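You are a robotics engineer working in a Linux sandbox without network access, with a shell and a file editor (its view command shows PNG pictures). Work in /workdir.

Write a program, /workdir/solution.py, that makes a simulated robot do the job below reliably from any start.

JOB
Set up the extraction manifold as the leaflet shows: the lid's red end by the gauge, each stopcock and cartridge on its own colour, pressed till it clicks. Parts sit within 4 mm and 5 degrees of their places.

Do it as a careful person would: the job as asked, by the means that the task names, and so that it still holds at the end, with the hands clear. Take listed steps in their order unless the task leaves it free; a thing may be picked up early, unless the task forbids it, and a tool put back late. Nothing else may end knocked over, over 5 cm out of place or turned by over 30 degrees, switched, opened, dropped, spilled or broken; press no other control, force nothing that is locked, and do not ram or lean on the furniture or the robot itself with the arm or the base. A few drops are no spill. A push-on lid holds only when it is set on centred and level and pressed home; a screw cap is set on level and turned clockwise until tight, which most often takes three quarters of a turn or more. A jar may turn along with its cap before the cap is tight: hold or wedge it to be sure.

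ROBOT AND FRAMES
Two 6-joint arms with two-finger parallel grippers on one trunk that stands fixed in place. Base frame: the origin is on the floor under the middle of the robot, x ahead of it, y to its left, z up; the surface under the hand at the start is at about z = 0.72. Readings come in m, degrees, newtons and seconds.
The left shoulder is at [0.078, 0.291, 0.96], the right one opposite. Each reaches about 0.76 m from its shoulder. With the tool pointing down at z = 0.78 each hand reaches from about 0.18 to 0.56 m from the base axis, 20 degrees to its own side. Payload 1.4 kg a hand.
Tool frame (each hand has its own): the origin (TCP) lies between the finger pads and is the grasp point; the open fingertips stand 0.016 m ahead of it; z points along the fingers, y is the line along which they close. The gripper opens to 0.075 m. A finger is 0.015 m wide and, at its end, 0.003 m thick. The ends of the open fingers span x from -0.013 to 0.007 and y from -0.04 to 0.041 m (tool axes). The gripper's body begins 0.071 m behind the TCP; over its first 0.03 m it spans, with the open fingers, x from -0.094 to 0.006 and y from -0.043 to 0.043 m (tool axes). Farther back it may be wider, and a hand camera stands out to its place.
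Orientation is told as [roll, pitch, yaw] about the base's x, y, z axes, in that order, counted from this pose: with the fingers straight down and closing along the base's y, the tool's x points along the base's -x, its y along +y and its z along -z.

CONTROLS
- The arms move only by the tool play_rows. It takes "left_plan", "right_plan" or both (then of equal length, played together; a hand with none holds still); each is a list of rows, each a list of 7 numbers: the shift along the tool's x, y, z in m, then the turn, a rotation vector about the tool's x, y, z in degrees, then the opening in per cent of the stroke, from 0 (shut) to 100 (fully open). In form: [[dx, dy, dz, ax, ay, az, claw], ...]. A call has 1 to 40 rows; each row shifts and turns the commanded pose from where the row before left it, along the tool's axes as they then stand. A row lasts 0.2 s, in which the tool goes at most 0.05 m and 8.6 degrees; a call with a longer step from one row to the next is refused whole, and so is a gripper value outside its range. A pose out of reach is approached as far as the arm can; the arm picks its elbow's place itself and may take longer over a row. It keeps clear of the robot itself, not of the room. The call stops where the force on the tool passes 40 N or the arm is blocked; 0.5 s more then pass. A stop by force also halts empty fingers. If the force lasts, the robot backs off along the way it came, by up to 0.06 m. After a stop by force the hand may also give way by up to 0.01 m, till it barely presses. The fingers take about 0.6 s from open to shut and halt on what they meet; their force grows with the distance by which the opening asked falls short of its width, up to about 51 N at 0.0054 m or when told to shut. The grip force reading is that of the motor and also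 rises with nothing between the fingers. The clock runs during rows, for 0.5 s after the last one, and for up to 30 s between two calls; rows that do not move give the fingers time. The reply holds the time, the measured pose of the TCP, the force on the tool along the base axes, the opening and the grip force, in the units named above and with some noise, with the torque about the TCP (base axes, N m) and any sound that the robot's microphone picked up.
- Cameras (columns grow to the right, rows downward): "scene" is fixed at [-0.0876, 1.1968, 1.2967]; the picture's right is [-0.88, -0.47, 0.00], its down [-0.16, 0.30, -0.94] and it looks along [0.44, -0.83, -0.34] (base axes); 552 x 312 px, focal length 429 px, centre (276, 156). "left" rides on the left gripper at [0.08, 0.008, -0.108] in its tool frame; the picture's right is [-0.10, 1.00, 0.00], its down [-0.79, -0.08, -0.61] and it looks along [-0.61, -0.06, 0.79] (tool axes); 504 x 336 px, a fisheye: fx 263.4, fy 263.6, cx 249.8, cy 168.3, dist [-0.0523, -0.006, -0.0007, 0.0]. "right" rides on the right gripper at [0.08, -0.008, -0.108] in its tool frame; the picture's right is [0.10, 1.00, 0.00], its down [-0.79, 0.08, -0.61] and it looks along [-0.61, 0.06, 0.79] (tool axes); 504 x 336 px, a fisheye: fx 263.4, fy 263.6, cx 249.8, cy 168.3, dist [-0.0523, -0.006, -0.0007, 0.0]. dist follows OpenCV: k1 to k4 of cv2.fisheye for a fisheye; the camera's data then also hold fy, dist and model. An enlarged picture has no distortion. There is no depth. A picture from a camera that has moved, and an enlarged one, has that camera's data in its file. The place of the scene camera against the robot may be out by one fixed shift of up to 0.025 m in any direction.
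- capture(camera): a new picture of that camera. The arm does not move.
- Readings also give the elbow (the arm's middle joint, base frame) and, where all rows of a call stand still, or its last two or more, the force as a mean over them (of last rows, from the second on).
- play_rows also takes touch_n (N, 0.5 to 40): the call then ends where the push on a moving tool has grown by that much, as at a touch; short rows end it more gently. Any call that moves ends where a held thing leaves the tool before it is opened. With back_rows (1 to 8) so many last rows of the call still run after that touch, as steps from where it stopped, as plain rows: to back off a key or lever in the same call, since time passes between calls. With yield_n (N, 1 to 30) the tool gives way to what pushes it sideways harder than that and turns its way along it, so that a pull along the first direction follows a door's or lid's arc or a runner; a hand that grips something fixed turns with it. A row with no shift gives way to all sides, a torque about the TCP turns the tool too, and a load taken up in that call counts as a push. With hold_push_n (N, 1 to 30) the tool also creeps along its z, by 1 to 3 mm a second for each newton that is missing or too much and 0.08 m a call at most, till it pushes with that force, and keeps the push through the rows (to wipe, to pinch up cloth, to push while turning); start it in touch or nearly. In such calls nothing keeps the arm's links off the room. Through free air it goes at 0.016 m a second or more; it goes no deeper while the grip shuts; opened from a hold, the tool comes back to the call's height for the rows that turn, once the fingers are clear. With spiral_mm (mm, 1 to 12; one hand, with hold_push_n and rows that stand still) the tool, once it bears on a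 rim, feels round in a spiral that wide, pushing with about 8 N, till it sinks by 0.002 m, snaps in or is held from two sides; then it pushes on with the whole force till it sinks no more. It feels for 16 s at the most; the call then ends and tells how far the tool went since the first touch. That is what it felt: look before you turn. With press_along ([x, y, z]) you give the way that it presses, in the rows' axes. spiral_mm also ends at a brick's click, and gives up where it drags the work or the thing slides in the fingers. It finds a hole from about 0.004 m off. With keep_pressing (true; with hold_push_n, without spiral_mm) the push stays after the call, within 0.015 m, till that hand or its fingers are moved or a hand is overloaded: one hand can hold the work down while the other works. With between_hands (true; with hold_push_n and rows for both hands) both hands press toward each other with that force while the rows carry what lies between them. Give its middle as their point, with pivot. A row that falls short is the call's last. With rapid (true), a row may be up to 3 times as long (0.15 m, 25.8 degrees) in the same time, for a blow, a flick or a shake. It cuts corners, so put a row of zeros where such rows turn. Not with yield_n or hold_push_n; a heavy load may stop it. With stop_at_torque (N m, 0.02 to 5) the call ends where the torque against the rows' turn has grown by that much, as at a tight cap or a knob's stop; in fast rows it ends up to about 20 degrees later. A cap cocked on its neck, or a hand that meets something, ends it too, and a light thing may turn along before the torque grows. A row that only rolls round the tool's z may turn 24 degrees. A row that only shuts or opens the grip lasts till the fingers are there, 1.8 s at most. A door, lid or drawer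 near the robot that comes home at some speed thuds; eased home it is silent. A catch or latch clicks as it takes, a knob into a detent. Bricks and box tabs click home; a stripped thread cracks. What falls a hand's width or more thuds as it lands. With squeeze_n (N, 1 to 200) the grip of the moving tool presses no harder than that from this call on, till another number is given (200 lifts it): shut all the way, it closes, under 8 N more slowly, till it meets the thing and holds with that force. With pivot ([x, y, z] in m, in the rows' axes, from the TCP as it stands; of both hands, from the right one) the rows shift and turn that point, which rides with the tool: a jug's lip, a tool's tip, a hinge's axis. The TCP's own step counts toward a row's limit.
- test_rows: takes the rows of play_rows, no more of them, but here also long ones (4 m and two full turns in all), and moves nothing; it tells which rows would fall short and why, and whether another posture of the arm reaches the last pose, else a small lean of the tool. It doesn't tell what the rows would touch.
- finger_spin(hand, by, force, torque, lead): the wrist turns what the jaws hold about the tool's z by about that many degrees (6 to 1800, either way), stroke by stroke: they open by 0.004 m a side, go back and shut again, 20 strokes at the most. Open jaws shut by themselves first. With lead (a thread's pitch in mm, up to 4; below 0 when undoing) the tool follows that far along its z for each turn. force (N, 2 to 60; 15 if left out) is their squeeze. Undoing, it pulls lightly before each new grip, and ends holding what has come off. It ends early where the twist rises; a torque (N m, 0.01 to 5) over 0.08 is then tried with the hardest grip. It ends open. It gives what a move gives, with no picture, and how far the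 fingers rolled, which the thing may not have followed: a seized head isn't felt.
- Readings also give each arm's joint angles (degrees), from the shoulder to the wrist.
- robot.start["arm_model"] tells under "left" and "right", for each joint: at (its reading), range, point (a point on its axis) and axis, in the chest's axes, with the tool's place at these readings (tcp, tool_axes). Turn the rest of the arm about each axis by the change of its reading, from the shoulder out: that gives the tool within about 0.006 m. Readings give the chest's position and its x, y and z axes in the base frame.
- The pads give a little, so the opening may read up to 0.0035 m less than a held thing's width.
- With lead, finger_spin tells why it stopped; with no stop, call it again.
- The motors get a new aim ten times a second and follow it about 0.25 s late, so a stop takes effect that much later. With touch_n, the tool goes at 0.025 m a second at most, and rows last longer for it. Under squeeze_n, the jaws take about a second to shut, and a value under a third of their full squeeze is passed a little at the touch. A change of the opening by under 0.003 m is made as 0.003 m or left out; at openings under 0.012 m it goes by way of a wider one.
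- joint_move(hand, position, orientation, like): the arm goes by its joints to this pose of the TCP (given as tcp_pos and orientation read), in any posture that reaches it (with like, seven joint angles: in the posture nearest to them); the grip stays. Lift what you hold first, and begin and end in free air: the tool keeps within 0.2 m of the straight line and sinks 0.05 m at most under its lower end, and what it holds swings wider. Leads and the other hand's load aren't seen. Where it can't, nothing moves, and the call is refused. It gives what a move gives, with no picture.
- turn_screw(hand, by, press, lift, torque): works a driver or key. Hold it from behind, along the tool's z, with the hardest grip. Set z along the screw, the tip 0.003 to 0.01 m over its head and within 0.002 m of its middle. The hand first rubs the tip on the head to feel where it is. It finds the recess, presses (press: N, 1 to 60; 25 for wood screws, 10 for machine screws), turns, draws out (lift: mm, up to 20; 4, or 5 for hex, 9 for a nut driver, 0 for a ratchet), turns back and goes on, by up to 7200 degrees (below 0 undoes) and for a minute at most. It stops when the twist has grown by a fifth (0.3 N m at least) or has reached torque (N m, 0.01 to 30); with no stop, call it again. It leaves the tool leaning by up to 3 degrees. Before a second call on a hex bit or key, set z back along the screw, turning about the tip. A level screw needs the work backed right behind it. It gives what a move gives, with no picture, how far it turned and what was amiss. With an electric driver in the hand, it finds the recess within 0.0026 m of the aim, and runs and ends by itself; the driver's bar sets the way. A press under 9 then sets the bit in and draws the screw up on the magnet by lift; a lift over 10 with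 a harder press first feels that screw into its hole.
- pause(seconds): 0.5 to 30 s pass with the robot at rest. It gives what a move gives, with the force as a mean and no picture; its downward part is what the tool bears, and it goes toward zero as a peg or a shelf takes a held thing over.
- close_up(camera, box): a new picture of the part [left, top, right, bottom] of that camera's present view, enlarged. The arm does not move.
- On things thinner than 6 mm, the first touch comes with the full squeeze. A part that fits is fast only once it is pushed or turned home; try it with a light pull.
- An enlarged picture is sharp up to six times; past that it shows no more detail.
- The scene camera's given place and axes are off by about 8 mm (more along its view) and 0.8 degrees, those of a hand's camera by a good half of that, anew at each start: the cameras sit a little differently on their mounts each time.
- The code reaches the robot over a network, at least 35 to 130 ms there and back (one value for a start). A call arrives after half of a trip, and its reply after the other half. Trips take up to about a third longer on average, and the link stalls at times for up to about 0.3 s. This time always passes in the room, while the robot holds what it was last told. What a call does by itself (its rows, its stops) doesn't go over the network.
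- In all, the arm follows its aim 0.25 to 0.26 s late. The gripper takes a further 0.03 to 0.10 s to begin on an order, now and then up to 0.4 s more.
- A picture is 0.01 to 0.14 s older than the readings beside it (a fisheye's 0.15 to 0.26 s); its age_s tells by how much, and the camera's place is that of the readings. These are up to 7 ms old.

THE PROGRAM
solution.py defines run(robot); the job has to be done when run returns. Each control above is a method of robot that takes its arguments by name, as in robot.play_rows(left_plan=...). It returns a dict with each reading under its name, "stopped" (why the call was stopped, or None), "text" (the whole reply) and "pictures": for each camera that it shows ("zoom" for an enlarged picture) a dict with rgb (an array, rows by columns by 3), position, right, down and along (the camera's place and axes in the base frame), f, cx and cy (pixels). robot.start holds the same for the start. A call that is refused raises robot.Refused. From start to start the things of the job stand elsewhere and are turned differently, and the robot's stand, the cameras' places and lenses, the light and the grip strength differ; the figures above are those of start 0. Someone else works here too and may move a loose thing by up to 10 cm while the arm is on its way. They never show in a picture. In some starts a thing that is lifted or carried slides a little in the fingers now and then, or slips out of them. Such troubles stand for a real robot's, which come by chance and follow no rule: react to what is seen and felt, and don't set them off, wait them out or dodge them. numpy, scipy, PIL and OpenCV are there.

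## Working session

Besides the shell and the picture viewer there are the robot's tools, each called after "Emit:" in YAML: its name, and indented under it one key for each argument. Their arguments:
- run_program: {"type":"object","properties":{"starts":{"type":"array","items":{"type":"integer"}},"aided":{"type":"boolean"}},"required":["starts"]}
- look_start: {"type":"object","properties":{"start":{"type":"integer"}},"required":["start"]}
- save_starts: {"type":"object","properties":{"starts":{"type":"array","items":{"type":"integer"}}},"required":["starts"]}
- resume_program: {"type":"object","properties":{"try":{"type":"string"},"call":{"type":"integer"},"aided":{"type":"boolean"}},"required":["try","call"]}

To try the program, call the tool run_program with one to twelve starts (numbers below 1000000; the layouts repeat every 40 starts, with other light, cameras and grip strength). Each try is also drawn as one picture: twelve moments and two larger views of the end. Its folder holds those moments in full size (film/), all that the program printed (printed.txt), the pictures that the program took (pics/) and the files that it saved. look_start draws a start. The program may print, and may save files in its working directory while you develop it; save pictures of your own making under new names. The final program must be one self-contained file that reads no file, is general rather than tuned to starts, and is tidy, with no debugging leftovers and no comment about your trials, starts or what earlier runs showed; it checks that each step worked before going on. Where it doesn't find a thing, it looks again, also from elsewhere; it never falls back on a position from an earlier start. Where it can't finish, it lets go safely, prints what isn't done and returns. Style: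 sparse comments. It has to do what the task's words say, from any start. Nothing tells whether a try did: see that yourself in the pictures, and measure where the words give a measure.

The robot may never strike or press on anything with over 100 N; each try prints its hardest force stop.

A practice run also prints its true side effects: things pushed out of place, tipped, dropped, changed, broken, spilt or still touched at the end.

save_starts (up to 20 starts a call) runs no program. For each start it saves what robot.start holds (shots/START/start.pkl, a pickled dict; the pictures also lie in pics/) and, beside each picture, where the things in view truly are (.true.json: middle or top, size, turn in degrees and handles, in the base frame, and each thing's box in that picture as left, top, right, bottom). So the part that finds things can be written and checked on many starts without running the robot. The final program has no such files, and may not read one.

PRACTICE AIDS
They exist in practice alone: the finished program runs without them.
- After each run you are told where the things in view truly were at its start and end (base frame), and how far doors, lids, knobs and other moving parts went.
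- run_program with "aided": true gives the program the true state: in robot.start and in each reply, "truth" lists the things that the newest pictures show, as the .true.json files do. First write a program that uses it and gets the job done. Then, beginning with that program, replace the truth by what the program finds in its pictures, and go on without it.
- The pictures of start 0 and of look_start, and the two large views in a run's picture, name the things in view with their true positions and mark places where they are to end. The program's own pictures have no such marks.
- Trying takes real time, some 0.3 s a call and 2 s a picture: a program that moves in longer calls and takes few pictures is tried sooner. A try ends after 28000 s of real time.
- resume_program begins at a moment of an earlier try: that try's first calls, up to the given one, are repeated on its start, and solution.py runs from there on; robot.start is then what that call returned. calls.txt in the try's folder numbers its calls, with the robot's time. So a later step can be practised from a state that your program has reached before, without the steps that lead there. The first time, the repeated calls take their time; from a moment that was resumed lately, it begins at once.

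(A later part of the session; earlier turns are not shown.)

```bash
cd /workdir; cat src/75_hands.py
```

```text
# ---------------------------------------------------------------- picking and putting

HOVER = 0.014
# How far off a thing's lower end may be and still go in.
PLAY = {"vial": 0.0014, "stopcock": 0.001, "cartridge": 0.002}
PECKS = [np.zeros(3)] * 2 + [radius * heading(angle * DEG) for radius, angles in ((1.3, (0, 180, 60, 240, 120, 300)), (2.5, (30, 210, 90, 270)))
                             for angle in angles]
# The lid may be set on with one long side lower than the other.
ROLLS = pose(turn(0, np.array([0, -4, 4, -8, 8]) * DEG))
# How the carrier is tilted into a corner of the tank: shift, roll and pitch, push.
TILTING = [((-0.008, -0.008, 0), (8, 3), (0, 0, -2)),
           ((0, -0.008, 0), (8, 3), (3.5, 0, -2)),
           ((0, -0.008, -0.005), (8, 0), (2.5, 0, -2)),
           ((0, 0, -0.005), (8, 0), (1.4, 3, -2)),
           ((0, 0, -0.016), (0, 0), (1, 1.4, -4))]


def overtop(thing, tool):
    """How far the thing stands above the fingertips."""
    return max(thing.corners[:, 2].max() - apply(tool, TIP_CORNERS)[:, 2].min(), 0)


def hover_over(arm, thing, tool):
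    above, slack = reachable(arm, shifted(tool, (overtop(thing, tool) + np.array([[0.035], [0.025], [0.015], [0.005]])) * EZ))
    return above[np.argmax(np.r_[slack[:-1] > -2 * DEG, True])]


def leave(arm, thing):
    """Takes the open fingers off the thing: straight up, or more along them where the arm doesn't easily reach so high."""
    ways = []
    for share in 0, 0.5, 1, 3, 20:
        poses = shifted(arm.tool, np.arange(0.012, 0.11, 0.003)[:, None] * unit(EZ - share * arm.tool[:3, 2]))
        q, slack = reachable(arm, poses)
        clear = np.argmax(np.r_[Space([thing.hull]).clearance(*arm_spheres(arm, q[:-1], 0)) > 0.01, True])
        ways.append((min(slack[clear], (q[clear, 2] - 36 * DEG) / 2, 0) - 0.1 * DEG * share, poses[clear]))
    note("leave", *[w[0] / DEG for w in ways])
    arm.glide(max(ways, key=lambda way: way[0])[1], 0.008, False)


class Hands(Eyes):
    def best_gap(self, arm, thing, tool, width):
        """The opening that leaves the fingers most room on both their sides."""
        gaps = opening(thing.kind, width, thing.upright) + np.arange(0, 0.013, 0.002)
        room = self.space(thing).clearance(*arm_spheres(arm, np.tile(arm.ik(tool)[0], (len(gaps), 1)), gaps))
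        return gaps[np.minimum(room, (gaps - gaps[0]) / 2 + 0.001).argmax()]

    # -- picking

    def look_at(self, arm, thing, leg, earlier=()):
        """Spots the thing; a round one that turns out to be rolled is still taken from the same side."""
        before, view = thing.pose, self.spot(arm, thing, earlier)
        spin = spin_between(before, thing.pose) if thing.kind in LYING else 0
        leg.grasp = flat(0, 0, 0, -spin) @ leg.grasp
        return view, abs(spin)

    def approach(self, thing, plan):
        """Brings a hand over the thing for the grip that plan() gives, and has it look from there."""
        def cost():
            grips = Grips(leg.grasp[None], np.array([leg.width]), 0, SPINS[:1])
            return visit_costs(arm, thing.kind, grips, Station(None, thing.pose, thing.depth), self.space(thing), 0, 1).min()

        view = None
        for count in range(4):
            leg, spin = plan(), 0
            arm, goal = leg.arm, thing.pose @ leg.grasp
            note_leg(leg)
            hover, planned = hover_over(arm, thing, goal), cost()
            fresh = view and view.arm is arm and span(arm.q, hover) < 0.08
            if not fresh:
                self.forget_corrections()
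            self.travel(arm, hover, self.best_gap(arm, thing, goal, leg.width))
            if not fresh:
                view, spin = self.look_at(arm, thing, leg)
            change = twist_of(thing.pose @ leg.grasp @ inv(goal), goal[:3, 3])
            if norm(change[:3]) < 0.005 and norm(change[3:]) < 8 * DEG and (count or spin < 15 * DEG) and cost() <= planned + 1.5:
                return leg, view
        raise Failed(f"the {thing} keeps moving")

    def pick(self, thing, plan):
        leg, view = self.approach(thing, plan)
        arm, goal = leg.arm, thing.pose @ leg.grasp
        arm.glide(shifted(goal, (overtop(thing, goal) + 0.005) * EZ))
        self.look_at(arm, thing, leg, [view])
        goal = thing.pose @ leg.grasp
        height = apply(goal, PADS)[2]
        arm.take_aim(shifted(goal, (apply(arm.tool, PADS)[2] - height) * EZ), PADS, 0.0012, 2 * DEG, 3)
        arm.rise(height + 0.003 - apply(arm.tool, PADS)[2], 0.006)
        arm.take_aim(goal, PADS, 0.0015, 2.5 * DEG, 2)
        if thing.upright:
            arm.dip(PADS, height)
            arm.settle(PADS, height)
        else:
            arm.dip(PADS, height - apply(goal, TIP_CORNERS)[:, 2].min() + thing.corners[:, 2].min() - 0.0025)
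        if apply(arm.tool, PADS)[2] > height + 0.009:
            for rack in (t for t in self.others(thing) if "rack" in t.kind):
                rack.lost = Space([rack.hull]).clearance(apply(arm.tool, PADS)[None, None], np.zeros(1), 0.06)[0] < 0.05
            raise Failed("the fingers landed on something")
        # The pads square the thing up, but leave it as it lay along them.
        miss = twist_of(inv(arm.tool) @ goal, PADS) * (1, 0, 1, 0, 1, 0)
        arm.width, arm.clicked = leg.width, False
        arm.grip(0, 6)
        note("shut", arm.gap, 1000 * miss[:3], miss[4] / DEG)
        if arm.emptied or arm.gap > leg.width + 0.003:
            raise Failed(f"the fingers did not close on the {thing}")
        mate, lift, thing.host, thing.depth, thing.fast = self.mate(thing), thing.depth + 0.02, None, 0.0, False
        arm.hold(thing, arm.tool @ motion(miss, PADS) @ inv(leg.grasp))
        arm.weight = WEIGHT.get(thing.kind, 0.0)
        if mate:
            note("MATE", mate)
            arm.press(shifted(arm.tool, 0.025 * unit((thing.centre - mate.centre) * (1, 1, 0))), -1.5 * EZ, PADS, 8)
        arm.rise(lift + 0.003 * arm.weight)
        self.check_hold(arm)
        return leg

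    # -- putting

    def best_seat(self, arm, stations):
        """The station, turned if it may be, that suits the grip best."""
        thing, space, least, chosen = arm.held, self.space(arm.held), np.inf, None
        for station in sorted(stations, key=lambda s: np.min(s.cost)):
            if np.min(station.cost) < least:
                spins = SPINS if thing.kind in LYING and station.free_turn else SPINS[:1]
                spins = ROLLS if thing.kind == "lid" and station.depth else spins
                grips = Grips(arm.grasp[None], np.array([arm.width]), 0, spins)
                costs = station.cost + visit_costs(arm, thing.kind, grips, station, space, 0.3, 1)[0] + 16 * abs(spins[:, 2, 1])
                if costs.min() < least:
                    least, chosen = costs.min(), replace(station, local=station.local @ spins[costs.argmin()])
        if not chosen:
            raise Failed(f"the {thing} can't be set down with this grip")
        note("seat", least, chosen.host, yaw_of(chosen.local) / DEG, chosen.drop)
        return chosen

    def post_helper(self, arm, station):
        """The other hand looks at the opening from the side."""
        aside = unit(arm.tool[:3, 1] * (1, 1, 0))
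        return self.watch([arm.other], station.mouth + 0.004 * EZ,
                          lambda way: abs(unit(way * (1, 1, 0)) @ aside) - 1.5 * norm(way) - 1.5 * abs(unit(way)[:, 2] - 0.55))

    def put(self, arm, stations):
        thing, helper = arm.held, None
        self.forget_corrections()

        def hover():
            return arm.above(arm.tool_for(station, station.depth), arm.tip, HOVER + 0.002 * arm.weight)

        for _ in range(3):
            station = self.best_seat(arm, stations)
            self.travel(arm, hover())
            if station.depth:
                helper = self.post_helper(arm, station)
                self.sight(arm, helper, thing, station)
            if span(arm.q, hover()) < 0.025:
                break
        if station.depth and thing.kind == "lid":
            self.set_lid_on(arm, station)
            return
        if station.depth:
            (self.tilt_in if thing.kind == "carrier" else self.enter)(arm, helper, station)
        self.lower(arm, station)
        if station.clicks and not arm.clicked:
            self.click(arm, station)
        self.release(arm, station)
        if station.depth and not thing.fast:
            self.check_seat(arm, helper, thing, station)

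    def enter(self, arm, helper, station):
        """Dips the held thing's end into its opening; where it lands on the rim, looks and aims anew."""
        thing, play = arm.held, PLAY[arm.held.kind]
        for count, peck in enumerate(PECKS):
            if count:
                for height in 0.01, 0.014:
                    if (thing.at() - station.mouth)[2] < 0.005:
                        arm.dip(arm.tip, station.mouth[2] + height)
                self.sight(arm, helper, thing, station)
            goal = shifted(arm.tool_for(station, station.depth), play * peck)
            if arm.take_aim(goal, arm.tip, 0.4 * play, 1.3 * DEG) > 2.5 * play:
                self.sight(arm, helper, thing, station)
                arm.take_aim(shifted(arm.tool_for(station, station.depth), play * peck), arm.tip, 0.4 * play, 1.3 * DEG)
            arm.dip(arm.tip, station.mouth[2] - 0.0045)
            note("dipped", 1000 * (thing.at() - station.mouth))
            deeper = shifted(arm.tool, max(station.mouth[2] - 0.011 - thing.at()[2], -0.008) * EZ)
            arm.press(deeper, -(5 if thing.kind in PARTS else 0.5) * EZ, arm.tip)
            miss = thing.at() - station.mouth
            note("PECK", thing.kind, station.host.kind, count, 1000 * miss)
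            if arm.clicked or miss[2] < -0.004 and norm(miss[:2]) < 0.006:
                return
        raise Failed(f"the {thing} did not go in")

    def set_lid_on(self, arm, station):
        lid = arm.held
        arm.take_aim(arm.tool_for(station, station.depth), arm.tip, 0.0008, 0.5 * DEG)
        arm.dip(arm.tip, station.pose[2, 3] - 0.006)
        note("lowered", 1000 * (lid.at() - station.pose[:3, 3]))
        self.release(arm, station)
        self.spot_lid(arm, lid)
        self.ease_home(lid)

    def tilt_in(self, arm, helper, station):
        """Sets one corner of the carrier into the tank, slides it against the walls there and levels it."""
        thing = arm.held

        def tool(corner, shift, tilt):
            frame, level = station.pose[:3, :3], arm.tool_for(station, station.depth)
            lean = frame @ (-corner[1] * tilt[0], corner[0] * tilt[1], 0) * DEG
            return shifted(turned(level, lean, station.mouth), frame @ (corner * shift))

        def ease(corner):
            slack = reachable(arm, np.array([tool(corner, shift, tilt) for shift, tilt, _ in TILTING]))[1]
            return min(slack.min(), 3 * DEG) + DEG * CHANCE.random()

        for count, corner in enumerate(sorted(np.array(list(product((1, -1), (1, -1), [1]))), key=ease)[:0:-1]):
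            if count:
                arm.rise(station.mouth[2] + 0.016 - thing.at()[2], 0.005)
                arm.glide(arm.tool_for(station, station.depth + 0.016), 0.005)
                self.sight(arm, helper, thing, station)
            first = tool(corner, *TILTING[0][:2])
            arm.glide(shifted(first, 0.02 * EZ), 0.005)
            arm.take_aim(first, arm.tip, 0.0015, 0.8 * DEG, 3)
            arm.dip(arm.tip, station.mouth[2] + 0.002)
            for shift, tilt, force in TILTING:
                arm.press(tool(corner, shift, tilt), station.pose[:3, :3] @ (corner * force), arm.tip, 4)
                note("tilting", corner[:2], *twist_of(inv(station.pose) @ shifted(thing.pose, -station.depth * EZ), np.zeros(3)).reshape(2, 3) * [[1000], [1 / DEG]])
            arm.press(arm.tool_for(station, station.depth - 0.03), -2 * EZ, arm.tip, 4)
            self.check_hold(arm)
            note("sunk", 1000 * (thing.corners[::2, 2] - station.mouth[2]))
            if thing.corners[::2, 2].max() < station.mouth[2] - 0.014:
                return
        raise Failed(f"the {thing} did not go in")

    def lower(self, arm, station):
        """Lowers the held thing till it rests, or to where it is to be let fall."""
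        thing = arm.held
        for peck in PECKS[1:8]:
            lean = cross(peck, EZ) * 1.7 * DEG
            goal = turned(arm.tool_for(station, 0), lean, station.pose[:3, 3] + 0.05 * EZ)
            if thing.at()[2] - station.pose[2, 3] > 0.004:
                arm.glide(goal, 0.007, False)
            if station.clicks:
                return
            if not station.drop:
                arm.press(goal, -(3 + arm.weight) * EZ, arm.tip, 2)
            note("lowered", 1000 * (thing.at() - station.pose[:3, 3]))
            if thing.at()[2] - station.pose[2, 3] < (0.01 if station.drop else 0.005) or not station.depth:
                return
            arm.rise(0.009)
        raise Failed(f"the {thing} did not go right down")

    def click(self, arm, station):
        """Presses ever harder till the thing clicks."""
        with suppress(Failed):
            for force in 8, 14, 18, 23, 28:
                stopped = arm.press(arm.tool_for(station, 0), -force * EZ, arm.tip)
                miss = arm.held.at() - station.pose[:3, 3]
                note("press", force, hardest_push(arm, arm.q), 1000 * miss, stopped)
                if arm.clicked or "force" in (stopped or "") or norm(miss[:2]) > 0.008 or miss[2] < -0.012:
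                    break
        if not arm.clicked:
            raise Failed(f"the {arm.held} did not click")

    def release(self, arm, station):
        thing, arm.held, arm.weight = arm.held, None, 0.0
        slip = (thing.kind in SIGNS) * (thing.at() - station.seat[:3, 3]) * (1, 1, 0)
        thing.pose, thing.fast = shifted(station.seat, slip), arm.clicked
        thing.host, thing.depth = station.host, station.depth + station.drop
        if thing.kind in LYING:
            arm.press(arm.tool_for(station, 0), -1.5 * EZ, arm.tip, 2, keen=0)
        elif not station.drop:
            arm.follow([arm.q], False)
        arm.grip(self.best_gap(arm, thing, arm.tool, arm.width), 4)
        leave(arm, thing)
        thing.fast &= arm.clicked

    def check_seat(self, arm, helper, thing, station):
        place = self.sight(arm, helper, thing, station)
        if place is None:
            thing.host = thing.host if thing.kind in WEIGHT else None
            raise Missing(thing)
        miss = twist_of(inv(thing.pose) @ place, np.zeros(3))
        note("SEATED", thing, 1000 * miss[:3], miss[3:] / DEG)
        if thing.kind not in LYING or not station.holds(replace(thing, pose=place)):
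            thing.pose = place

    def lid_miss(self, lid):
        """How the lid is shifted and turned from lying level in the tank."""
        return twist_of(inv(flat(*lid.host.at(LID_SEAT), yaw_of(lid.host.pose))) @ lid.pose, np.zeros(3))

    def seat_lid(self, lid):
        tank = lid.host
        self.relocate(lid, flat(*lid.at()[:2], TABLE + LID_SEAT, yaw_of(lid.pose)))
        level = flat(*lid.at()[:2], TABLE, yaw_of(lid.pose))
        self.relocate(lid, tank.pose @ inv(level) @ lid.pose)
        self.relocate(tank, level)
        lid.fast = True

    def secure_lid(self, lid):
        """Looks whether the lid still lies level in the tank, and pushes it home if it doesn't."""
        self.forget_corrections()
        for aside in lid.pose[:3, 1], -lid.pose[:3, 1]:
            arm = self.watch(self.arms, lid.centre, lambda way: -6 * norm(way - 0.15 * aside - 0.2 * EZ))
            if arm:
                self.spot_lid(arm, lid)
                off = self.lid_miss(lid)
                note("LEVEL", 1000 * off[:3], off[3:] / DEG)
                if abs(off[3]) < 2.8 * DEG and abs(off[4]) < DEG:
                    self.seat_lid(lid)
                    return
        self.ease_home(lid)

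    def ease_home(self, lid):
        """Pushes the lid along and across, toward its low side or the middle, till it lies level and goes no farther."""
        axis, stops = 0, 0
        for count in range(7):
            off = self.lid_miss(lid)
            high_side = off[:2] + (-0.12 * off[4], 0.15 * off[3])
            way = -math.copysign(1, high_side[axis]) * heading(yaw_of(lid.pose) + axis * math.pi / 2)
            stopped = self.nudge_lid(lid, way, abs(off[axis]) + 0.015, 5 + count / 2)
            axis, stops = (1 - axis, stops + 1) if stopped else (axis, 0)
            off = self.lid_miss(lid)
            note("LID", stopped, 1000 * off[:3], off[3:] / DEG)
            if stops >= 2 and norm(off[:3]) < 0.018 and abs(off[3]) < 3.2 * DEG and abs(off[4]) < (0.9 + 0.15 * count) * DEG:
                self.seat_lid(lid)
                return
        raise Failed("the lid did not drop in")

    def nudge_lid(self, lid, way, length, force):
        """Pushes the lid by its bar; tells whether it came to a stop within this length."""
        spot = lid.centre + 0.094 * lid.pose[:3, 0] * round(-way @ lid.pose[:3, 0]) - 0.004 * way
        chosen = pusher([lid], spot, 0.035 * way, [0.0205], self.arms, self.space(lid))
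        if not chosen:
            raise Failed("the lid can't be pushed home")
        arm, start = chosen[0], shifted(chosen[1], -0.003 * way - lid.centre)
        self.forget_corrections()
        self.travel(arm, hover_over(arm, lid, shifted(start, lid.centre)))
        arm.grip(0, 4)
        self.spot_lid(arm, lid)
        start = shifted(start, lid.centre)
        arm.glide(shifted(start, 0.02 * EZ))
        arm.take_aim(start, PADS, 0.0015, 3 * DEG, 2)
        arm.dip(PADS, apply(start, PADS)[2])
        arm.settle(PADS, apply(start, PADS)[2])
        gap = run_up(lid, arm, start, way)
        note("push", arm.side, way @ lid.pose[:3, :3], "tool z", start[:3, 2] @ lid.pose[:3, :3], "x", start[:3, 0] @ lid.pose[:3, :3], "gap", gap, arm.q / DEG)
        gone = arm.urge(way, gap + length, force) - gap
        self.relocate(lid, shifted(lid.pose, max(gone - 0.005, 0) * way))
        arm.glide(start, 0.005, False)
        arm.rise(0.035)
        self.spot_lid(arm, lid)
        return gone < length

    def best_shove(self, thing):
        """A shove for a thing that can't be gripped; where that won't free it, a little one for what hems it in."""
        plan = plan_shove(thing, self.arms, self.space(thing))
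        if not plan or plan.cost > 7 or thing in self.shoved:
            for stack in (self.stack(t) for t in self.hemming(thing, 0.04) if t not in self.shoved):
                aside = plan_clearing(stack, thing, self.arms, self.space(*stack), self.space(thing, *stack))
                if aside:
                    return aside
        if not plan:
            raise Stuck(f"the {thing} can't be reached")
        return plan

    def shove(self, plan):
        thing, arm, start, way = plan.thing, plan.arm, plan.start, plan.way
        before, weight = thing.centre, WEIGHT.get(thing.kind, 0)
        self.forget_corrections()
        if thing.kind == "tank":
            arm.grip(0, 4)
            self.travel(arm, arm.ik(shifted(start, 0.025 * EZ))[0])
        else:
            self.travel(arm, hover_over(arm, max(self.stack(thing), key=lambda t: t.centre[2]), start))
            self.spot(arm, thing)
            if norm(thing.centre - before) > 0.008:
                return
            start = shifted(start, thing.centre - before)
            arm.grip(0, 4)
            arm.glide(shifted(start, (overtop(thing, start) + 0.005) * EZ))
        self.shoved.append(thing)
        arm.glide(start, 0.005, False)
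        arm.press(start, -weight * EZ, PADS)
        gap = run_up(thing, arm, start, way)
        if thing.kind in LYING or weight:
            arm.press(shifted(start, (gap + plan.length) * way), weight * (0.7 * way - EZ), PADS, 12)
        else:
            arm.urge(way, gap + plan.length, 20 if thing.kind == "tank" else 9)
        note("shoved", thing, way, plan.length, gap, 1000 * (arm.tool - start)[:3, 3], plan.cost)
        self.relocate(thing, shifted(thing.pose, max((arm.tool - start)[:3, 3] @ way - gap, 0) * way))
        thing.lost = True
        arm.rise(min(overtop(thing, arm.tool), 0.03) + 0.02)

    def recover(self):
        """After a mishap, empty hands open and all hands back away."""
        for arm in self.arms:
            if arm.held and arm.emptied:
                arm.held.lost, arm.held, arm.weight = True, None, 0.0
            if not arm.held and not arm.claw:
                arm.grip(max(arm.gap, arm.width) + 0.008, 4)
            self.withdraw(arm)
```

```bash
cd /workdir; python3 build.py w; cat t51.py; cat src/90_dev.py; (time python3 t51.py 0 6) 2>&1 | tail -30
```

```text
3232 lines
from mock import *
for s in map(int,sys.argv[1:]):
    J=job_for(s); out=[]; t0=time.process_time()
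    def nt(*a):
        n=len(out)
        if a[0]=='==': out.append(' |'+''.join(w[0] for w in str(a[1]).split()))
        if a[0]=='leg': out.append(f" {a[1][0]}{a[2]:.0f}t{a[4]:.0f}")
        if a[0]=='seat' and a[1]>5: out.append(f" SEAT{a[1]:.0f}")
        if a[0]=='press' and a[1]==7: out.append(f"P{a[2]:.0f}")
        if a[0]=='shoved': out.append(f" SHOVE({a[1]}){a[3]*1000:.0f}")
        if a[0]=='STUCK': out.append("?")
        if a[0]=='TROUBLE' and out.count(f" [{a[1]}]")<2: out.append(f" [{a[1]}]")
    M.note=nt
    try:
        for k in STEPS: J.place(J.members(k))
        out.append(f" home {J.lid_is_home()}")
        J.park()
    except Failed as e: out.append(f" FAILED {e}")
    print(s,f"t{J.robot.t:.0f} pics{J.robot.pics} cpu{time.process_time()-t0:.0f}",''.join(out)[:900],flush=True)
import pickle, time, traceback, glob, sys
np.set_printoptions(precision=2, suppress=True, linewidth=200)
DEV = dict(n=0, t=0.0, keys=None, calls=0, aims=None, log=None, last=[], t0=time.time())


def note(*a):
    line = " ".join([f"[{DEV['t']:.0f}]"] + [f"{x:.4g}" if isinstance(x, (float, np.floating)) else str(x) for x in a])
    DEV['last'] = DEV['last'][-1:] + [line]
    print(line, file=DEV['log'] or sys.stdout, flush=True)


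def note_aims(arm, aims):
    DEV['aims'] = dict(aim0=arm.aim, motor0=arm.motor, aims=np.array(aims), who=sys._getframe(2).f_code.co_name)


def note_nudge(arm, miss, change):
    note("  nudge", 1000 * miss[:2], miss[3:] / DEG, "by", change / DEG)


def note_leg(leg):
    note("leg", leg.arm.side, leg.cost, "tilt", tilt_of(leg.grasp) / DEG, 1000 * leg.grasp[:3, 3], f"w{leg.width} to", leg.station.host, leg.station.pose[:3, 3])


def note_reply(r, plans):
    DEV['t'] = r['time_s']
    if DEV['t'] > DEV.get('limit', 1e9):
        raise TimeoutError('limit')
    if DEV['keys'] is None:
        DEV['keys'] = {l.split(':')[0] for l in r['text'].splitlines()} | {s + '_mean force' for s in SIDES} | {'stops so far'}
    for l in r['text'].splitlines():
        if l.split(':')[0] not in DEV['keys'] and 'joints allow' not in l:
            note("SAYS", l)
    with open("moves.pkl", "ab") as f:
        for arm in plans:
            pickle.dump(dict(DEV['aims'] or {}, t=DEV['t'], side=arm.side, aim=arm.aim, motor=arm.motor, way=arm.way, weight=arm.weight, force=r[arm.side + '_ft_force'],
                             lead=arm.lead(arm.motor, arm.way), held=arm.held and arm.held.kind, stopped=r['stopped'], gap=arm.gap), f)
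    DEV['aims'] = None


def overlay(view, things, others):
    im = view.rgb.copy()
    for o in outlines_of(things, view, others, 0.002):
        for p, s in zip(o.pixels, o.scores()):
            cv2.circle(im, np.round(p * 8).astype(int), 7, (0, 255, 255) if s > 0.3 else (255, 0, 255), -1, cv2.LINE_AA, 3)
    return im


def plain(t):
    return dict(vars(t), host=None)


def note_fit(label, things, fits, others, extra=(), views=None):
    DEV['n'] += 1
    n, views = DEV['n'], views or fits[0].views
    for thing, found in zip(things, fits):
        new = found.thing
        note(f"fit{n}", label, thing, f"q{found.quality:.2f}", *[f"{s.mean():.2f}/{len(s)}" for s in found.scores if len(s) and len(views) > 1], 1000 * (new.centre - thing.centre),
             rotvec(new.pose[:3, :3] @ thing.pose[:3, :3].T) / DEG)
    data, shown = [], [f.thing for f in fits] + [t.moved(fits[-1].change) for t in extra]
    for i, v in enumerate(views):
        cv2.imwrite(f"f{n:03d}_{label}{i}.jpg", overlay(v, shown, others)[..., ::-1], [1, 85])
        data.append(dict(png=cv2.imencode(".png", v.rgb, [16, 1])[1], lens=vars(v.lens).copy(), side=v.arm.side, motor=v.motor, way=v.way, gap=v.gap, other_arm=v.other_arm,
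                         q=v.q, pose=v.pose, mount=v.arm.mount, cast=v.arm.cast, base=v.arm.base, offset=v.arm.offset))
    with open("fits.pkl", "ab") as f:
        pickle.dump(dict(n=n, t=DEV['t'], label=label, thing=[plain(t) for t in things], found=[plain(t) for t in shown], q=[f.quality for f in fits],
                         views=data, others=[plain(t) for t in others]), f)


def note_search(thing, found, views, others):
    note_fit("search", [thing], [found] if found else [], others, (), views) if views else note("no views")


def note_lid(label, job, lid, station):
    miss = twist_of(inv(station.pose) @ lid.pose, np.zeros(3))
    T = {t['name']: t for t in DEV.get('truth', [])}
    a, b = next((t for n, t in T.items() if 'tank' in n), None), next((t for n, t in T.items() if 'lid' in n), None)
    true = ""
    if a and b:
        d = (np.array(b['centre']) - a['centre']) @ turn(2, a['yaw'] * DEG)
        true = f"TRUE {1000 * d} z{b['centre'][2]} yaw {b['yaw'] - a['yaw']} tilt {b['tilt']} tank {a['centre']} {a['yaw']}"
    note("LID", label, 1000 * miss[:3], miss[3:] / DEG, true)


class Counted:
    def __init__(self, robot):
        self.robot, self.start, self.Refused = robot, robot.start, robot.Refused

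    def __getattr__(self, name):
        def call(**k):
            DEV['calls'] += 1
            r = getattr(self.robot, name)(**k)
            DEV['truth'] = list({t['name']: t for t in DEV.get('truth', []) + list(r.get('truth') or [])}.values())
            DEV['stamp'] = r.get('time_s', DEV.get('stamp'))
            return r
        return call


def note_checkpoint(job, label):
    r = job.robot.pause(seconds=0.5)
    for a in job.arms:
        a.read(r)
    ref = lambda t: t and job.things.index(t)
    state = dict(things=[dict(vars(t), host=ref(t.host)) for t in job.things], posts=[astuple(p) for p in job.posts], marks=job.marks, outline=job.outline, time=r['time_s'], calls=DEV['calls'],
                 arms=[{k: vars(v) if k == 'lens' else ref(v) if k == 'held' else v for k, v in vars(a).items() if k not in ('robot', 'reply', 'other')} for a in job.arms])
    pickle.dump(state, open(f"cp_{r['time_s']:.1f}.pkl", "wb"))
    note("CHECKPOINT", label, "call", DEV['calls'], f"cpu {time.process_time():.0f} wall {time.time() - DEV['t0']:.0f}")


def restore(robot, path=None):
    state = pickle.load(open(path or sorted(glob.glob(f"/workdir/runs/*_start{start_number()}*/cp_{robot.start['time_s']:.1f}.pkl"))[-1], "rb"))
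    job = Job.__new__(Job)
    job.robot, job.things, job.posts, job.arms = robot, [Thing(**t) for t in state['things']], [Solids(*p) for p in state['posts']], []
    job.shoved = []
    job.marks = state.get('marks', np.array([p.pose[0, :3, 3] + (p.size[0, 2] - 0.01) * EZ for p in job.posts]))
    job.outline = state.get('outline', cv2.convexHull(np.float32([t.corners[:, :2] for t in job.things]).reshape(-1, 2))[:, 0])
    for t in job.things:
        t.host = None if t.host is None else job.things[t.host]
    for d in state['arms']:
        a = Arm.__new__(Arm)
        a.__dict__.update(d, robot=robot, lens=Lens.__new__(Lens), held=None if d['held'] is None else job.things[d['held']])
        a.lens.__dict__.update(d['lens'])
        a.upsets = d.get('upsets', [])
        if robot:
            a.read(robot.start)
            a.anchor()
        job.arms.append(a)
    job.arms[0].other, job.arms[1].other = job.arms[::-1]
    DEV['calls'] = state['calls']
    return job


def start_number():
    import re
    return int(re.search(r"start(\d+)", os.getcwd()).group(1))


def dev_run(robot, steps):
    DEV['log'] = open("log.txt", "w")
    robot = Counted(robot)
    try:
        if robot.start['time_s'] > 1:
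            job = restore(robot)
        else:
            job = Job(robot)
            job.take_stock()
            note("things", len(job.things))
            note_checkpoint(job, "survey")
        steps(job)
    except Exception as e:
        traceback.print_exc(file=DEV['log'])
        print("EXC", repr(e), "after", DEV['last'][-1][:100])
    note("cpu", time.process_time())
    things = [t for t in things if not self.move(t, shoves, daring * (5 if t.kind in LYING else 2.2))]
                                       ~~~~~~~~~^^^^^^^^^^^^^^^^^^^^^^^^^^^^^^^^^^^^^^^^^^^^^^^^^^^^^
  File "/tmp/dev16638/sol_dev.py", line 2954, in move
    self.carry(thing, goals, mishaps, 0.6 * max(mishaps, count - 3), limit)
    ~~~~~~~~~~^^^^^^^^^^^^^^^^^^^^^^^^^^^^^^^^^^^^^^^^^^^^^^^^^^^^^^^^^^^^^
  File "/tmp/dev16638/sol_dev.py", line 2915, in carry
    leg = self.pick(thing, lambda: self.plan(thing, goals, whim, limit))
  File "/tmp/dev16638/sol_dev.py", line 2525, in pick
    leg, view = self.approach(thing, plan)
                ~~~~~~~~~~~~~^^^^^^^^^^^^^
  File "/tmp/dev16638/sol_dev.py", line 2518, in approach
    view, spin = self.look_at(arm, thing, leg)
                 ~~~~~~~~~~~~^^^^^^^^^^^^^^^^^
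  File "/tmp/dev16638/sol_dev.py", line 2496, in look_at
    before, view = thing.pose, self.spot(arm, thing, earlier)
                               ~~~~~~~~~^^^^^^^^^^^^^^^^^^^^^
  File "/tmp/dev16638/sol_dev.py", line 2288, in spot
    self.spot_neighbours(arm, thing)
    ~~~~~~~~~~~~~~~~~~~~^^^^^^^^^^^^
  File "/tmp/dev16638/sol_dev.py", line 2293, in spot_neighbours
    overhead = Overhead([self.picture(arm)], (thing.centre[:2] - 0.08, thing.centre[:2] + 0.08))
                         ~~~~~~~~~~~~^^^^^
  File "/tmp/dev16638/sol_dev.py", line 2002, in picture
    return self.view(self.robot.capture(camera=arm.side)["pictures"][arm.side], arm)
                     ^^^^^^^^^^^^^^^^^^
AttributeError: 'Robot' object has no attribute 'capture'

real	0m15.548s
user	0m14.662s
sys	0m0.235s
```

```bash
cd /workdir; cat mock.py; cat src/70_bench.py
```

```text
# kinematic stand-in for the robot: checks logic and planning only
from dev import *
import sol_dev as M
class Robot:
    class Refused(Exception): pass
    def __init__(s,job):
        s.job=job; s.T={a.side:a.aim_pose.copy() for a in job.arms}; s.t=0; s.pics=0; s.calls=0; s.gap={k:.075 for k in SIDES}; s.text=''
        s.q={a.side:a.motor.copy() for a in job.arms}; s.rng=np.random.default_rng(0)
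    def reply(s):
        r={'stopped':None,'text':s.text,'time_s':s.t}; s.text=''
        for k,q in s.q.items():
            r[k+'_joint angles']=np.insert(q,2,0)/DEG; r[k+'_tcp_pos']=fk(k,q)[:3,3]; r[k+'_finger_gap']=s.gap[k]; r[k+'_ft_force']=np.zeros(3)
        return r
    def play_rows(s,left_plan=None,right_plan=None,**k):
        for a,p in zip(s.job.arms,(left_plan,right_plan)):
            if p:
                assert len(p)<=40
                for r in p:
                    assert norm(r[:3])<=.05 and norm(r[3:6])<=8.6
                    s.T[a.side]=s.T[a.side]@pose(rot(np.array(r[3:6])*DEG),r[:3])
                    aim=ik(a.side,s.T[a.side])[0]; q=s.q[a.side]
                    aim=aim-(a.weight*a.jacobian(q,a.tip)[2]/STIFFNESS if a.weight else 0)
                    F=DRAG+DRAG_PER_NM*abs(gravity_torque(a.side,q))
                    s.q[a.side]=np.where(abs(aim-q)>F+.02*DEG,aim-np.sign(aim-q)*(F-s.rng.random(6)*SCATTER[0]),q)
                    q=s.q[a.side]; low=lambda:apply(a.fk(q+a.wind(q,a.way)),TIP_CORNERS)[:,2].min()-TABLE+.0005
                    if low()<0: q[1]-=low()/a.jacobian(q,PADS)[2,1]
                if abs(ik(a.side,s.T[a.side])[0]-a.aim).max()>.01 and len(p)<40: M.note('TROUBLE',f'DESYNC {a.side} {(a.aim/DEG).round()} {(ik(a.side,s.T[a.side])[0]/DEG).round()}')
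                s.gap[a.side]=p[-1][6]*.00075 or a.width; n=len(p)
        s.t+=.2*n+.6; s.calls+=1; return s.reply()
def job_for(s,quiet=True):
    B=bench(s); J=Job.__new__(Job); J.__dict__.update(B.__dict__)
    for a,q in zip(J.arms,(SURVEY[-1],SURVEY[0])): a.motor=q.copy(); a.aim=q.copy(); a.aim_pose=fk(a.side,q); a.gap=.075; a.adrift=False
    R=J.robot=Robot(J)
    for a in J.arms: a.robot=R
    class V:
        def __init__(v,arm): v.arm=arm; v.pose=np.eye(4)
        def moved(v,c): return v
    def zoom(arm,*a): R.pics+=1; return V(arm)
    J.zoom=zoom
    M.fit_all=lambda groups,priors,views,*a,**k: [Fit(replace(g[0]),np.eye(4),[np.ones(100)],views) for g in groups]; M.best_roll=lambda t,*a:t
    M.note_lid=M.note_fit=M.note_checkpoint=M.note_nudge=lambda *a:None
    M.note_reply=lambda r,p:M.DEV.update(t=r['time_s'])
    def search(thing,holes=()): thing.lost=False; M.note('SEARCH')
    J.search=search
    def press(arm,goal,push,at,rows=3,keen=1):
        if push[2]<-13: R.text='snap'
        return PRESS(arm,goal,0*push,at,rows,keen)
    J.shoved=[]; M.miscoloured=lambda *a:False
    M.Arm.press=press
    M.Arm.urge=lambda arm,way,length,most: URGE(arm,way,0.006,most)*0
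    if quiet: M.note=lambda *a:None
    return J
PRESS=Arm.press; URGE=Arm.urge
if __name__=='__main__':
    J=job_for(int(sys.argv[1]),False)
    [J.place(J.members(k)[3:4] or J.members(k)) for k in STEPS]; print(J.robot.pics,J.robot.calls,time.process_time())
# ---------------------------------------------------------------- what the robot knows of the bench

SURVEY = np.array([
    (57, 48, 48, 80, 122, 31), (50, 20, 100, 45, 115, -10), (57, -10, 141, 19, 134, -69), (45, 25, 96, 60, 130, -107),
    (23, 18, 92, 54, 99, -104), (5, 0, 100, 72, 88, -15), (-29, -25, 145, 39, 60, 106), (-28, 6, 116, 37, 61, 108),
    (-41, 19, 99, 55, 55, 70), (-50, 0, 105, 68, 70, 0)]) * DEG
PARKED = np.array([-50, -22, 112, 75, 90, 0]) * DEG
PARTS = ("stopcock", "cartridge")


class Bench:
    def __init__(self, robot):
        self.robot = robot
        self.arms = [Arm(robot, side) for side in SIDES]
        self.arms[0].other, self.arms[1].other = self.arms[::-1]
        self.things, self.posts, self.shoved, self.marks, self.outline = [], [], [], np.zeros((0, 3)), None

    def the(self, kind, colour=UNKNOWN):
        return next((t for t in self.things if t.kind == kind and t.colour == colour), None)

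    def others(self, *these):
        return [t for t in self.things if t not in these and not t.lost]

    def space(self, *without, arm=None):
        """All that is in the way but these things; given an arm, the other arm too."""
        other = arm_solids(arm.other, arm.other.q) if arm else []
        return Space([BODY] + [t.hull for t in self.others(*without)] + self.posts + other, self.outline)

    def hemming(self, thing, within):
        """The racks, and the tank, that a part on the bench lies this close to."""
        fixtures = [t for t in self.others(thing) if t.kind in SIGNS and t.kind not in WEIGHT and thing.kind in LYING and not thing.host]
        return [t for t in fixtures if Space([t.hull]).clearance(thing.corners[None], np.zeros(8), 0.1)[0] < within]

    def mate(self, part):
        """The part that this one lies nested with, nose in socket, if there is one."""
        def inside(a, b):
            return Space([b.hull]).clearance(a.at(0.002)[None, None], np.zeros(1))[0] < -0.002

        return next((t for t in self.others(part) if not t.upright and not part.upright and (inside(t, part) or inside(part, t))), None)

    def stack(self, thing):
        """The thing and all that rests on it."""
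        return [thing] + [u for t in self.things if t.host is thing for u in self.stack(t)]

    def relocate(self, thing, place):
        change = place @ inv(thing.pose)
        for t in self.stack(thing):
            t.pose = change @ t.pose

    # -- pictures

    def view(self, picture, arm):
        other = arm.other
        centres, radii = arm_spheres(other, other.q[None], other.gap)
        return View(picture, arm, (centres[0], radii + 0.001))

    def picture(self, arm):
        return self.view(self.robot.capture(camera=arm.side)["pictures"][arm.side], arm)

    def zoom(self, arm, points, margin):
        """An enlarged picture of these points and a margin round them."""
        local = apply(inv(arm.tool @ arm.mount), points)
        pixels = arm.lens.project(local)
        low, high = pixels.min(0), pixels.max(0)
        size = max((high - low).max() + 2 * margin * arm.lens.f[0] / norm(local).mean(), 84)
        if size > 260:
            return self.picture(arm)
        corner = np.clip((low + high - size) / 2, 0, arm.lens.size - size - 1)
        box = [int(v) for v in (*corner, *(corner + size))]
        return self.view(self.robot.close_up(camera=arm.side, box=box)["pictures"]["zoom"], arm)

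    # -- the first look round

    def survey(self):
        views = [View(self.robot.start["pictures"][arm.side], arm) for arm in self.arms]
        for arm in self.arms:
            arm.anchor()
        for goals in zip(SURVEY, SURVEY[::-1]):
            before = [arm.motor for arm in self.arms]
            play({arm: arm.rows(arm.aims_for(arm.joint_path(q, arm.q, 1) + [q] * 3)) for arm, q in zip(self.arms, goals)})
            for arm, motor in zip(self.arms, before):
                arm.learn(motor)
                views.append(self.picture(arm))
        self.interpret(views)

    def interpret(self, views):
        marks = calibrate(self.arms, views)
        for arm in self.arms:
            arm.cast = bench_cast([v for v in views if v.arm is arm])
        overhead = Overhead(views, BENCH)
        for kind in SIGNS:
            found = find_big(kind, overhead, self.things)
            if found and found.quality > 0.3:
                self.things.append(found.thing)
        for colour in range(6):
            fits = find_lying(PARTS, colour, overhead, self.things)
            for kind in PARTS:
                if self.the(kind + " rack"):
                    fits += find_standing(kind, colour, overhead, self.the(kind + " rack"), self.things)
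                found = best([f for f in fits if f.thing.kind == kind and f.thing.centre[0] < 0.7])
                if found and found.quality > 0.35:
                    self.things.append(found.thing)
        if not self.things:
            raise Failed("nothing was found on the bench")
        self.level(views, marks)
        self.outline = cv2.convexHull(np.float32([t.corners[:, :2] for t in self.things]).reshape(-1, 2))[:, 0]
        self.count_vials()
        self.marks = marks[(marks > (0.24, -0.9, TABLE + 0.012)).all(1) & (marks < (0.95, 0.9, 1.05)).all(1)]
        self.fence()

    def count_vials(self):
        rack = self.the("vial rack")
        if rack and not rack.lost and not self.the("vial"):
            self.things += [Thing("vial", rack.pose @ flat(x, 0, SEAT["vial"], 0), UNKNOWN, rack, SUNK["vial"]) for x in row(0.04)]

    def fence(self):
        """Landmarks that belong to none of the job's things are kept away from."""
        self.posts = []
        self.marks = self.marks[self.space().clearance(self.marks[:, None], np.zeros(1), 0.03) > 0.025]
        self.posts = posts_under(self.marks)

    def level(self, views, marks):
        """Turns the robot's frame so that what rests on the bench rests at its height."""
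        feet = [t.at() for t in self.things if t.kind in SIGNS]
        for part in (t for t in self.things if t.axis[2] < 0.5):
            loose = spread_matrix((0.005, 0.01, 0.01), (0.3, 0.01, 0.6), frame_along(part.axis, EZ))
            part.pose = fit([part], loose, best_views(part, views, 8), self.others(part), 0.003).thing.pose
            feet += [part.at(LYING[part.kind][0]) - LYING[part.kind][1] * EZ] * 2
        middle = np.array([0.45, 0, TABLE])
        feet = np.array(feet).reshape(-1, 3) - middle
        X = np.c_[feet[:, :2], np.ones(len(feet))]
        by_x, by_y, height = np.linalg.solve(X.T @ X + np.diag([0.01, 0.01, 0.1]), X.T @ feet[:, 2])
        change = shifted(turned(np.eye(4), (-by_y, by_x, 0), middle), -height * EZ)
        marks[:] = apply(change, marks)
        for arm in self.arms:
            arm.base = change @ arm.base
        for thing in self.things:
            thing.pose = rested(replace(thing, pose=change @ thing.pose))


def rested(thing):
    """The nearest pose in which the thing rests on the bench or stands in its rack."""
    if thing.kind in LYING and thing.axis[2] < 0.7:
        x, y, _ = thing.at(LYING[thing.kind][0])
        roll = yaw_of(frame_along(thing.axis, EZ).T @ thing.pose[:3, :3])
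        return laid(thing.kind, thing.colour, x, y, math.atan2(thing.axis[1], thing.axis[0]), roll, TABLE).pose
    return flat(*thing.centre[:2], TABLE + SEAT.get(thing.kind, 0), yaw_of(thing.pose))
```

```bash
cd /workdir; sed -i 's/^    J.zoom=zoom$/    J.zoom=zoom; J.spot_neighbours=lambda *a:None/' mock.py; (python3 t51.py 0 6 > m1.txt 2>&1 &  python3 t51.py 3 9 > m2.txt 2>&1; wait); cat m1.txt m2.txt | tail -30; grep CHECKPOINT runs/031_start86/log.txt | head -30
```

```text
0 t1113 pics174 cpu50  |c l1t20 |v l0t-0 |v l0t15 |v l0t15 |v l0t30 |v l0t30 |v l0t30 |l r6t50 l1t20 |rs r18t105 SEAT5 l7t-60 l0t-0 |os r10t-180 r5t-50 l0t30 |ys r6t70 l1t15 |gs l1t30 |bs r6t70 l1t30 |ps r13t-180 l8t-60 l2t45 |rc l2t-50 |oc r9t80 SEAT5 |yc l2t-30 |gc r6t70 SEAT6 |bc l3t-42 |pc l5t-42 home True
6 t1154 pics178 cpu48  |c l4t-10 |v l0t30 |v l0t30 |v l0t30 |v l0t30 |v l0t15 |v l0t30 |l r7t40 l1t40 |rs l10t90 l2t45 |os l6t70 l1t30 |ys r10t-180 l5t70 l1t30 |gs r4t15 l0t30 |bs r4t15 l0t30 |ps r6t80 l0t30 |rc? |oc r7t-60 |yc l3t-50 |gc r6t70 SEAT6 |bc r8t80 SEAT6 |pc r9t-75 l1t62 |rc r6t-42 home True
3 t1101 pics170 cpu47  |c l2t30 |v l0t30 |v l0t30 |v l0t30 |v l0t30 |v l0t30 |v l0t15 |l r6t50 l1t-0 |rs l5t70 l0t30 |os r10t-180 l4t70 |ys l6t-60 l0t30 |gs r10t-60 l3t70 |bs l5t80 l0t30 |ps r5t70 l0t-0 |rc l7t-60 |oc l2t-42 |yc l1t-50 |gc r8t80 SEAT8 |bc r6t-42 l1t-42 |pc l1t-42 home True
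9 t1065 pics159 cpu40  |c l4t50 |v r0t30 |v r0t30 |v r0t30 |v r0t30 |v l0t30 |v r1t45 |l? |l? |l? SHOVE(lid)60 r6t50 |rs r7t70 l0t30 |os l7t90 l1t30 |ys r5t80 r0t30 |gs r9t90 r1t45 |bs r9t-105 r2t-50 |ps r0t15 |rc r4t-60 |oc r9t-60 |yc r4t62 |gc r2t-50 |bc r1t-30 |pc r5t90 home True
[40] CHECKPOINT survey call 33 cpu 15 wall 119
[120] CHECKPOINT carrier call 73 cpu 17 wall 218
[176] CHECKPOINT vial call 109 cpu 21 wall 307
[224] CHECKPOINT vial call 150 cpu 25 wall 398
[269] CHECKPOINT vial call 190 cpu 28 wall 496
[314] CHECKPOINT vial call 226 cpu 32 wall 575
[350] CHECKPOINT vial call 257 cpu 35 wall 638
[400] CHECKPOINT vial call 288 cpu 38 wall 721
[528] CHECKPOINT lid call 364 cpu 43 wall 899
[631] CHECKPOINT red stopcock call 433 cpu 53 wall 1082
[730] CHECKPOINT orange stopcock call 505 cpu 62 wall 1259
[826] CHECKPOINT yellow stopcock call 567 cpu 71 wall 1407
[913] CHECKPOINT green stopcock call 630 cpu 79 wall 1541
[1005] CHECKPOINT blue stopcock call 697 cpu 87 wall 1679
[1108] CHECKPOINT purple stopcock call 769 cpu 97 wall 1839
[1192] CHECKPOINT red cartridge call 814 cpu 102 wall 1950
[1253] CHECKPOINT orange cartridge call 842 cpu 105 wall 2028
[1338] CHECKPOINT yellow cartridge call 874 cpu 107 wall 2135
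[1396] CHECKPOINT green cartridge call 910 cpu 110 wall 2238
[1450] CHECKPOINT blue cartridge call 940 cpu 113 wall 2357
[1508] CHECKPOINT purple cartridge call 977 cpu 116 wall 2486
```

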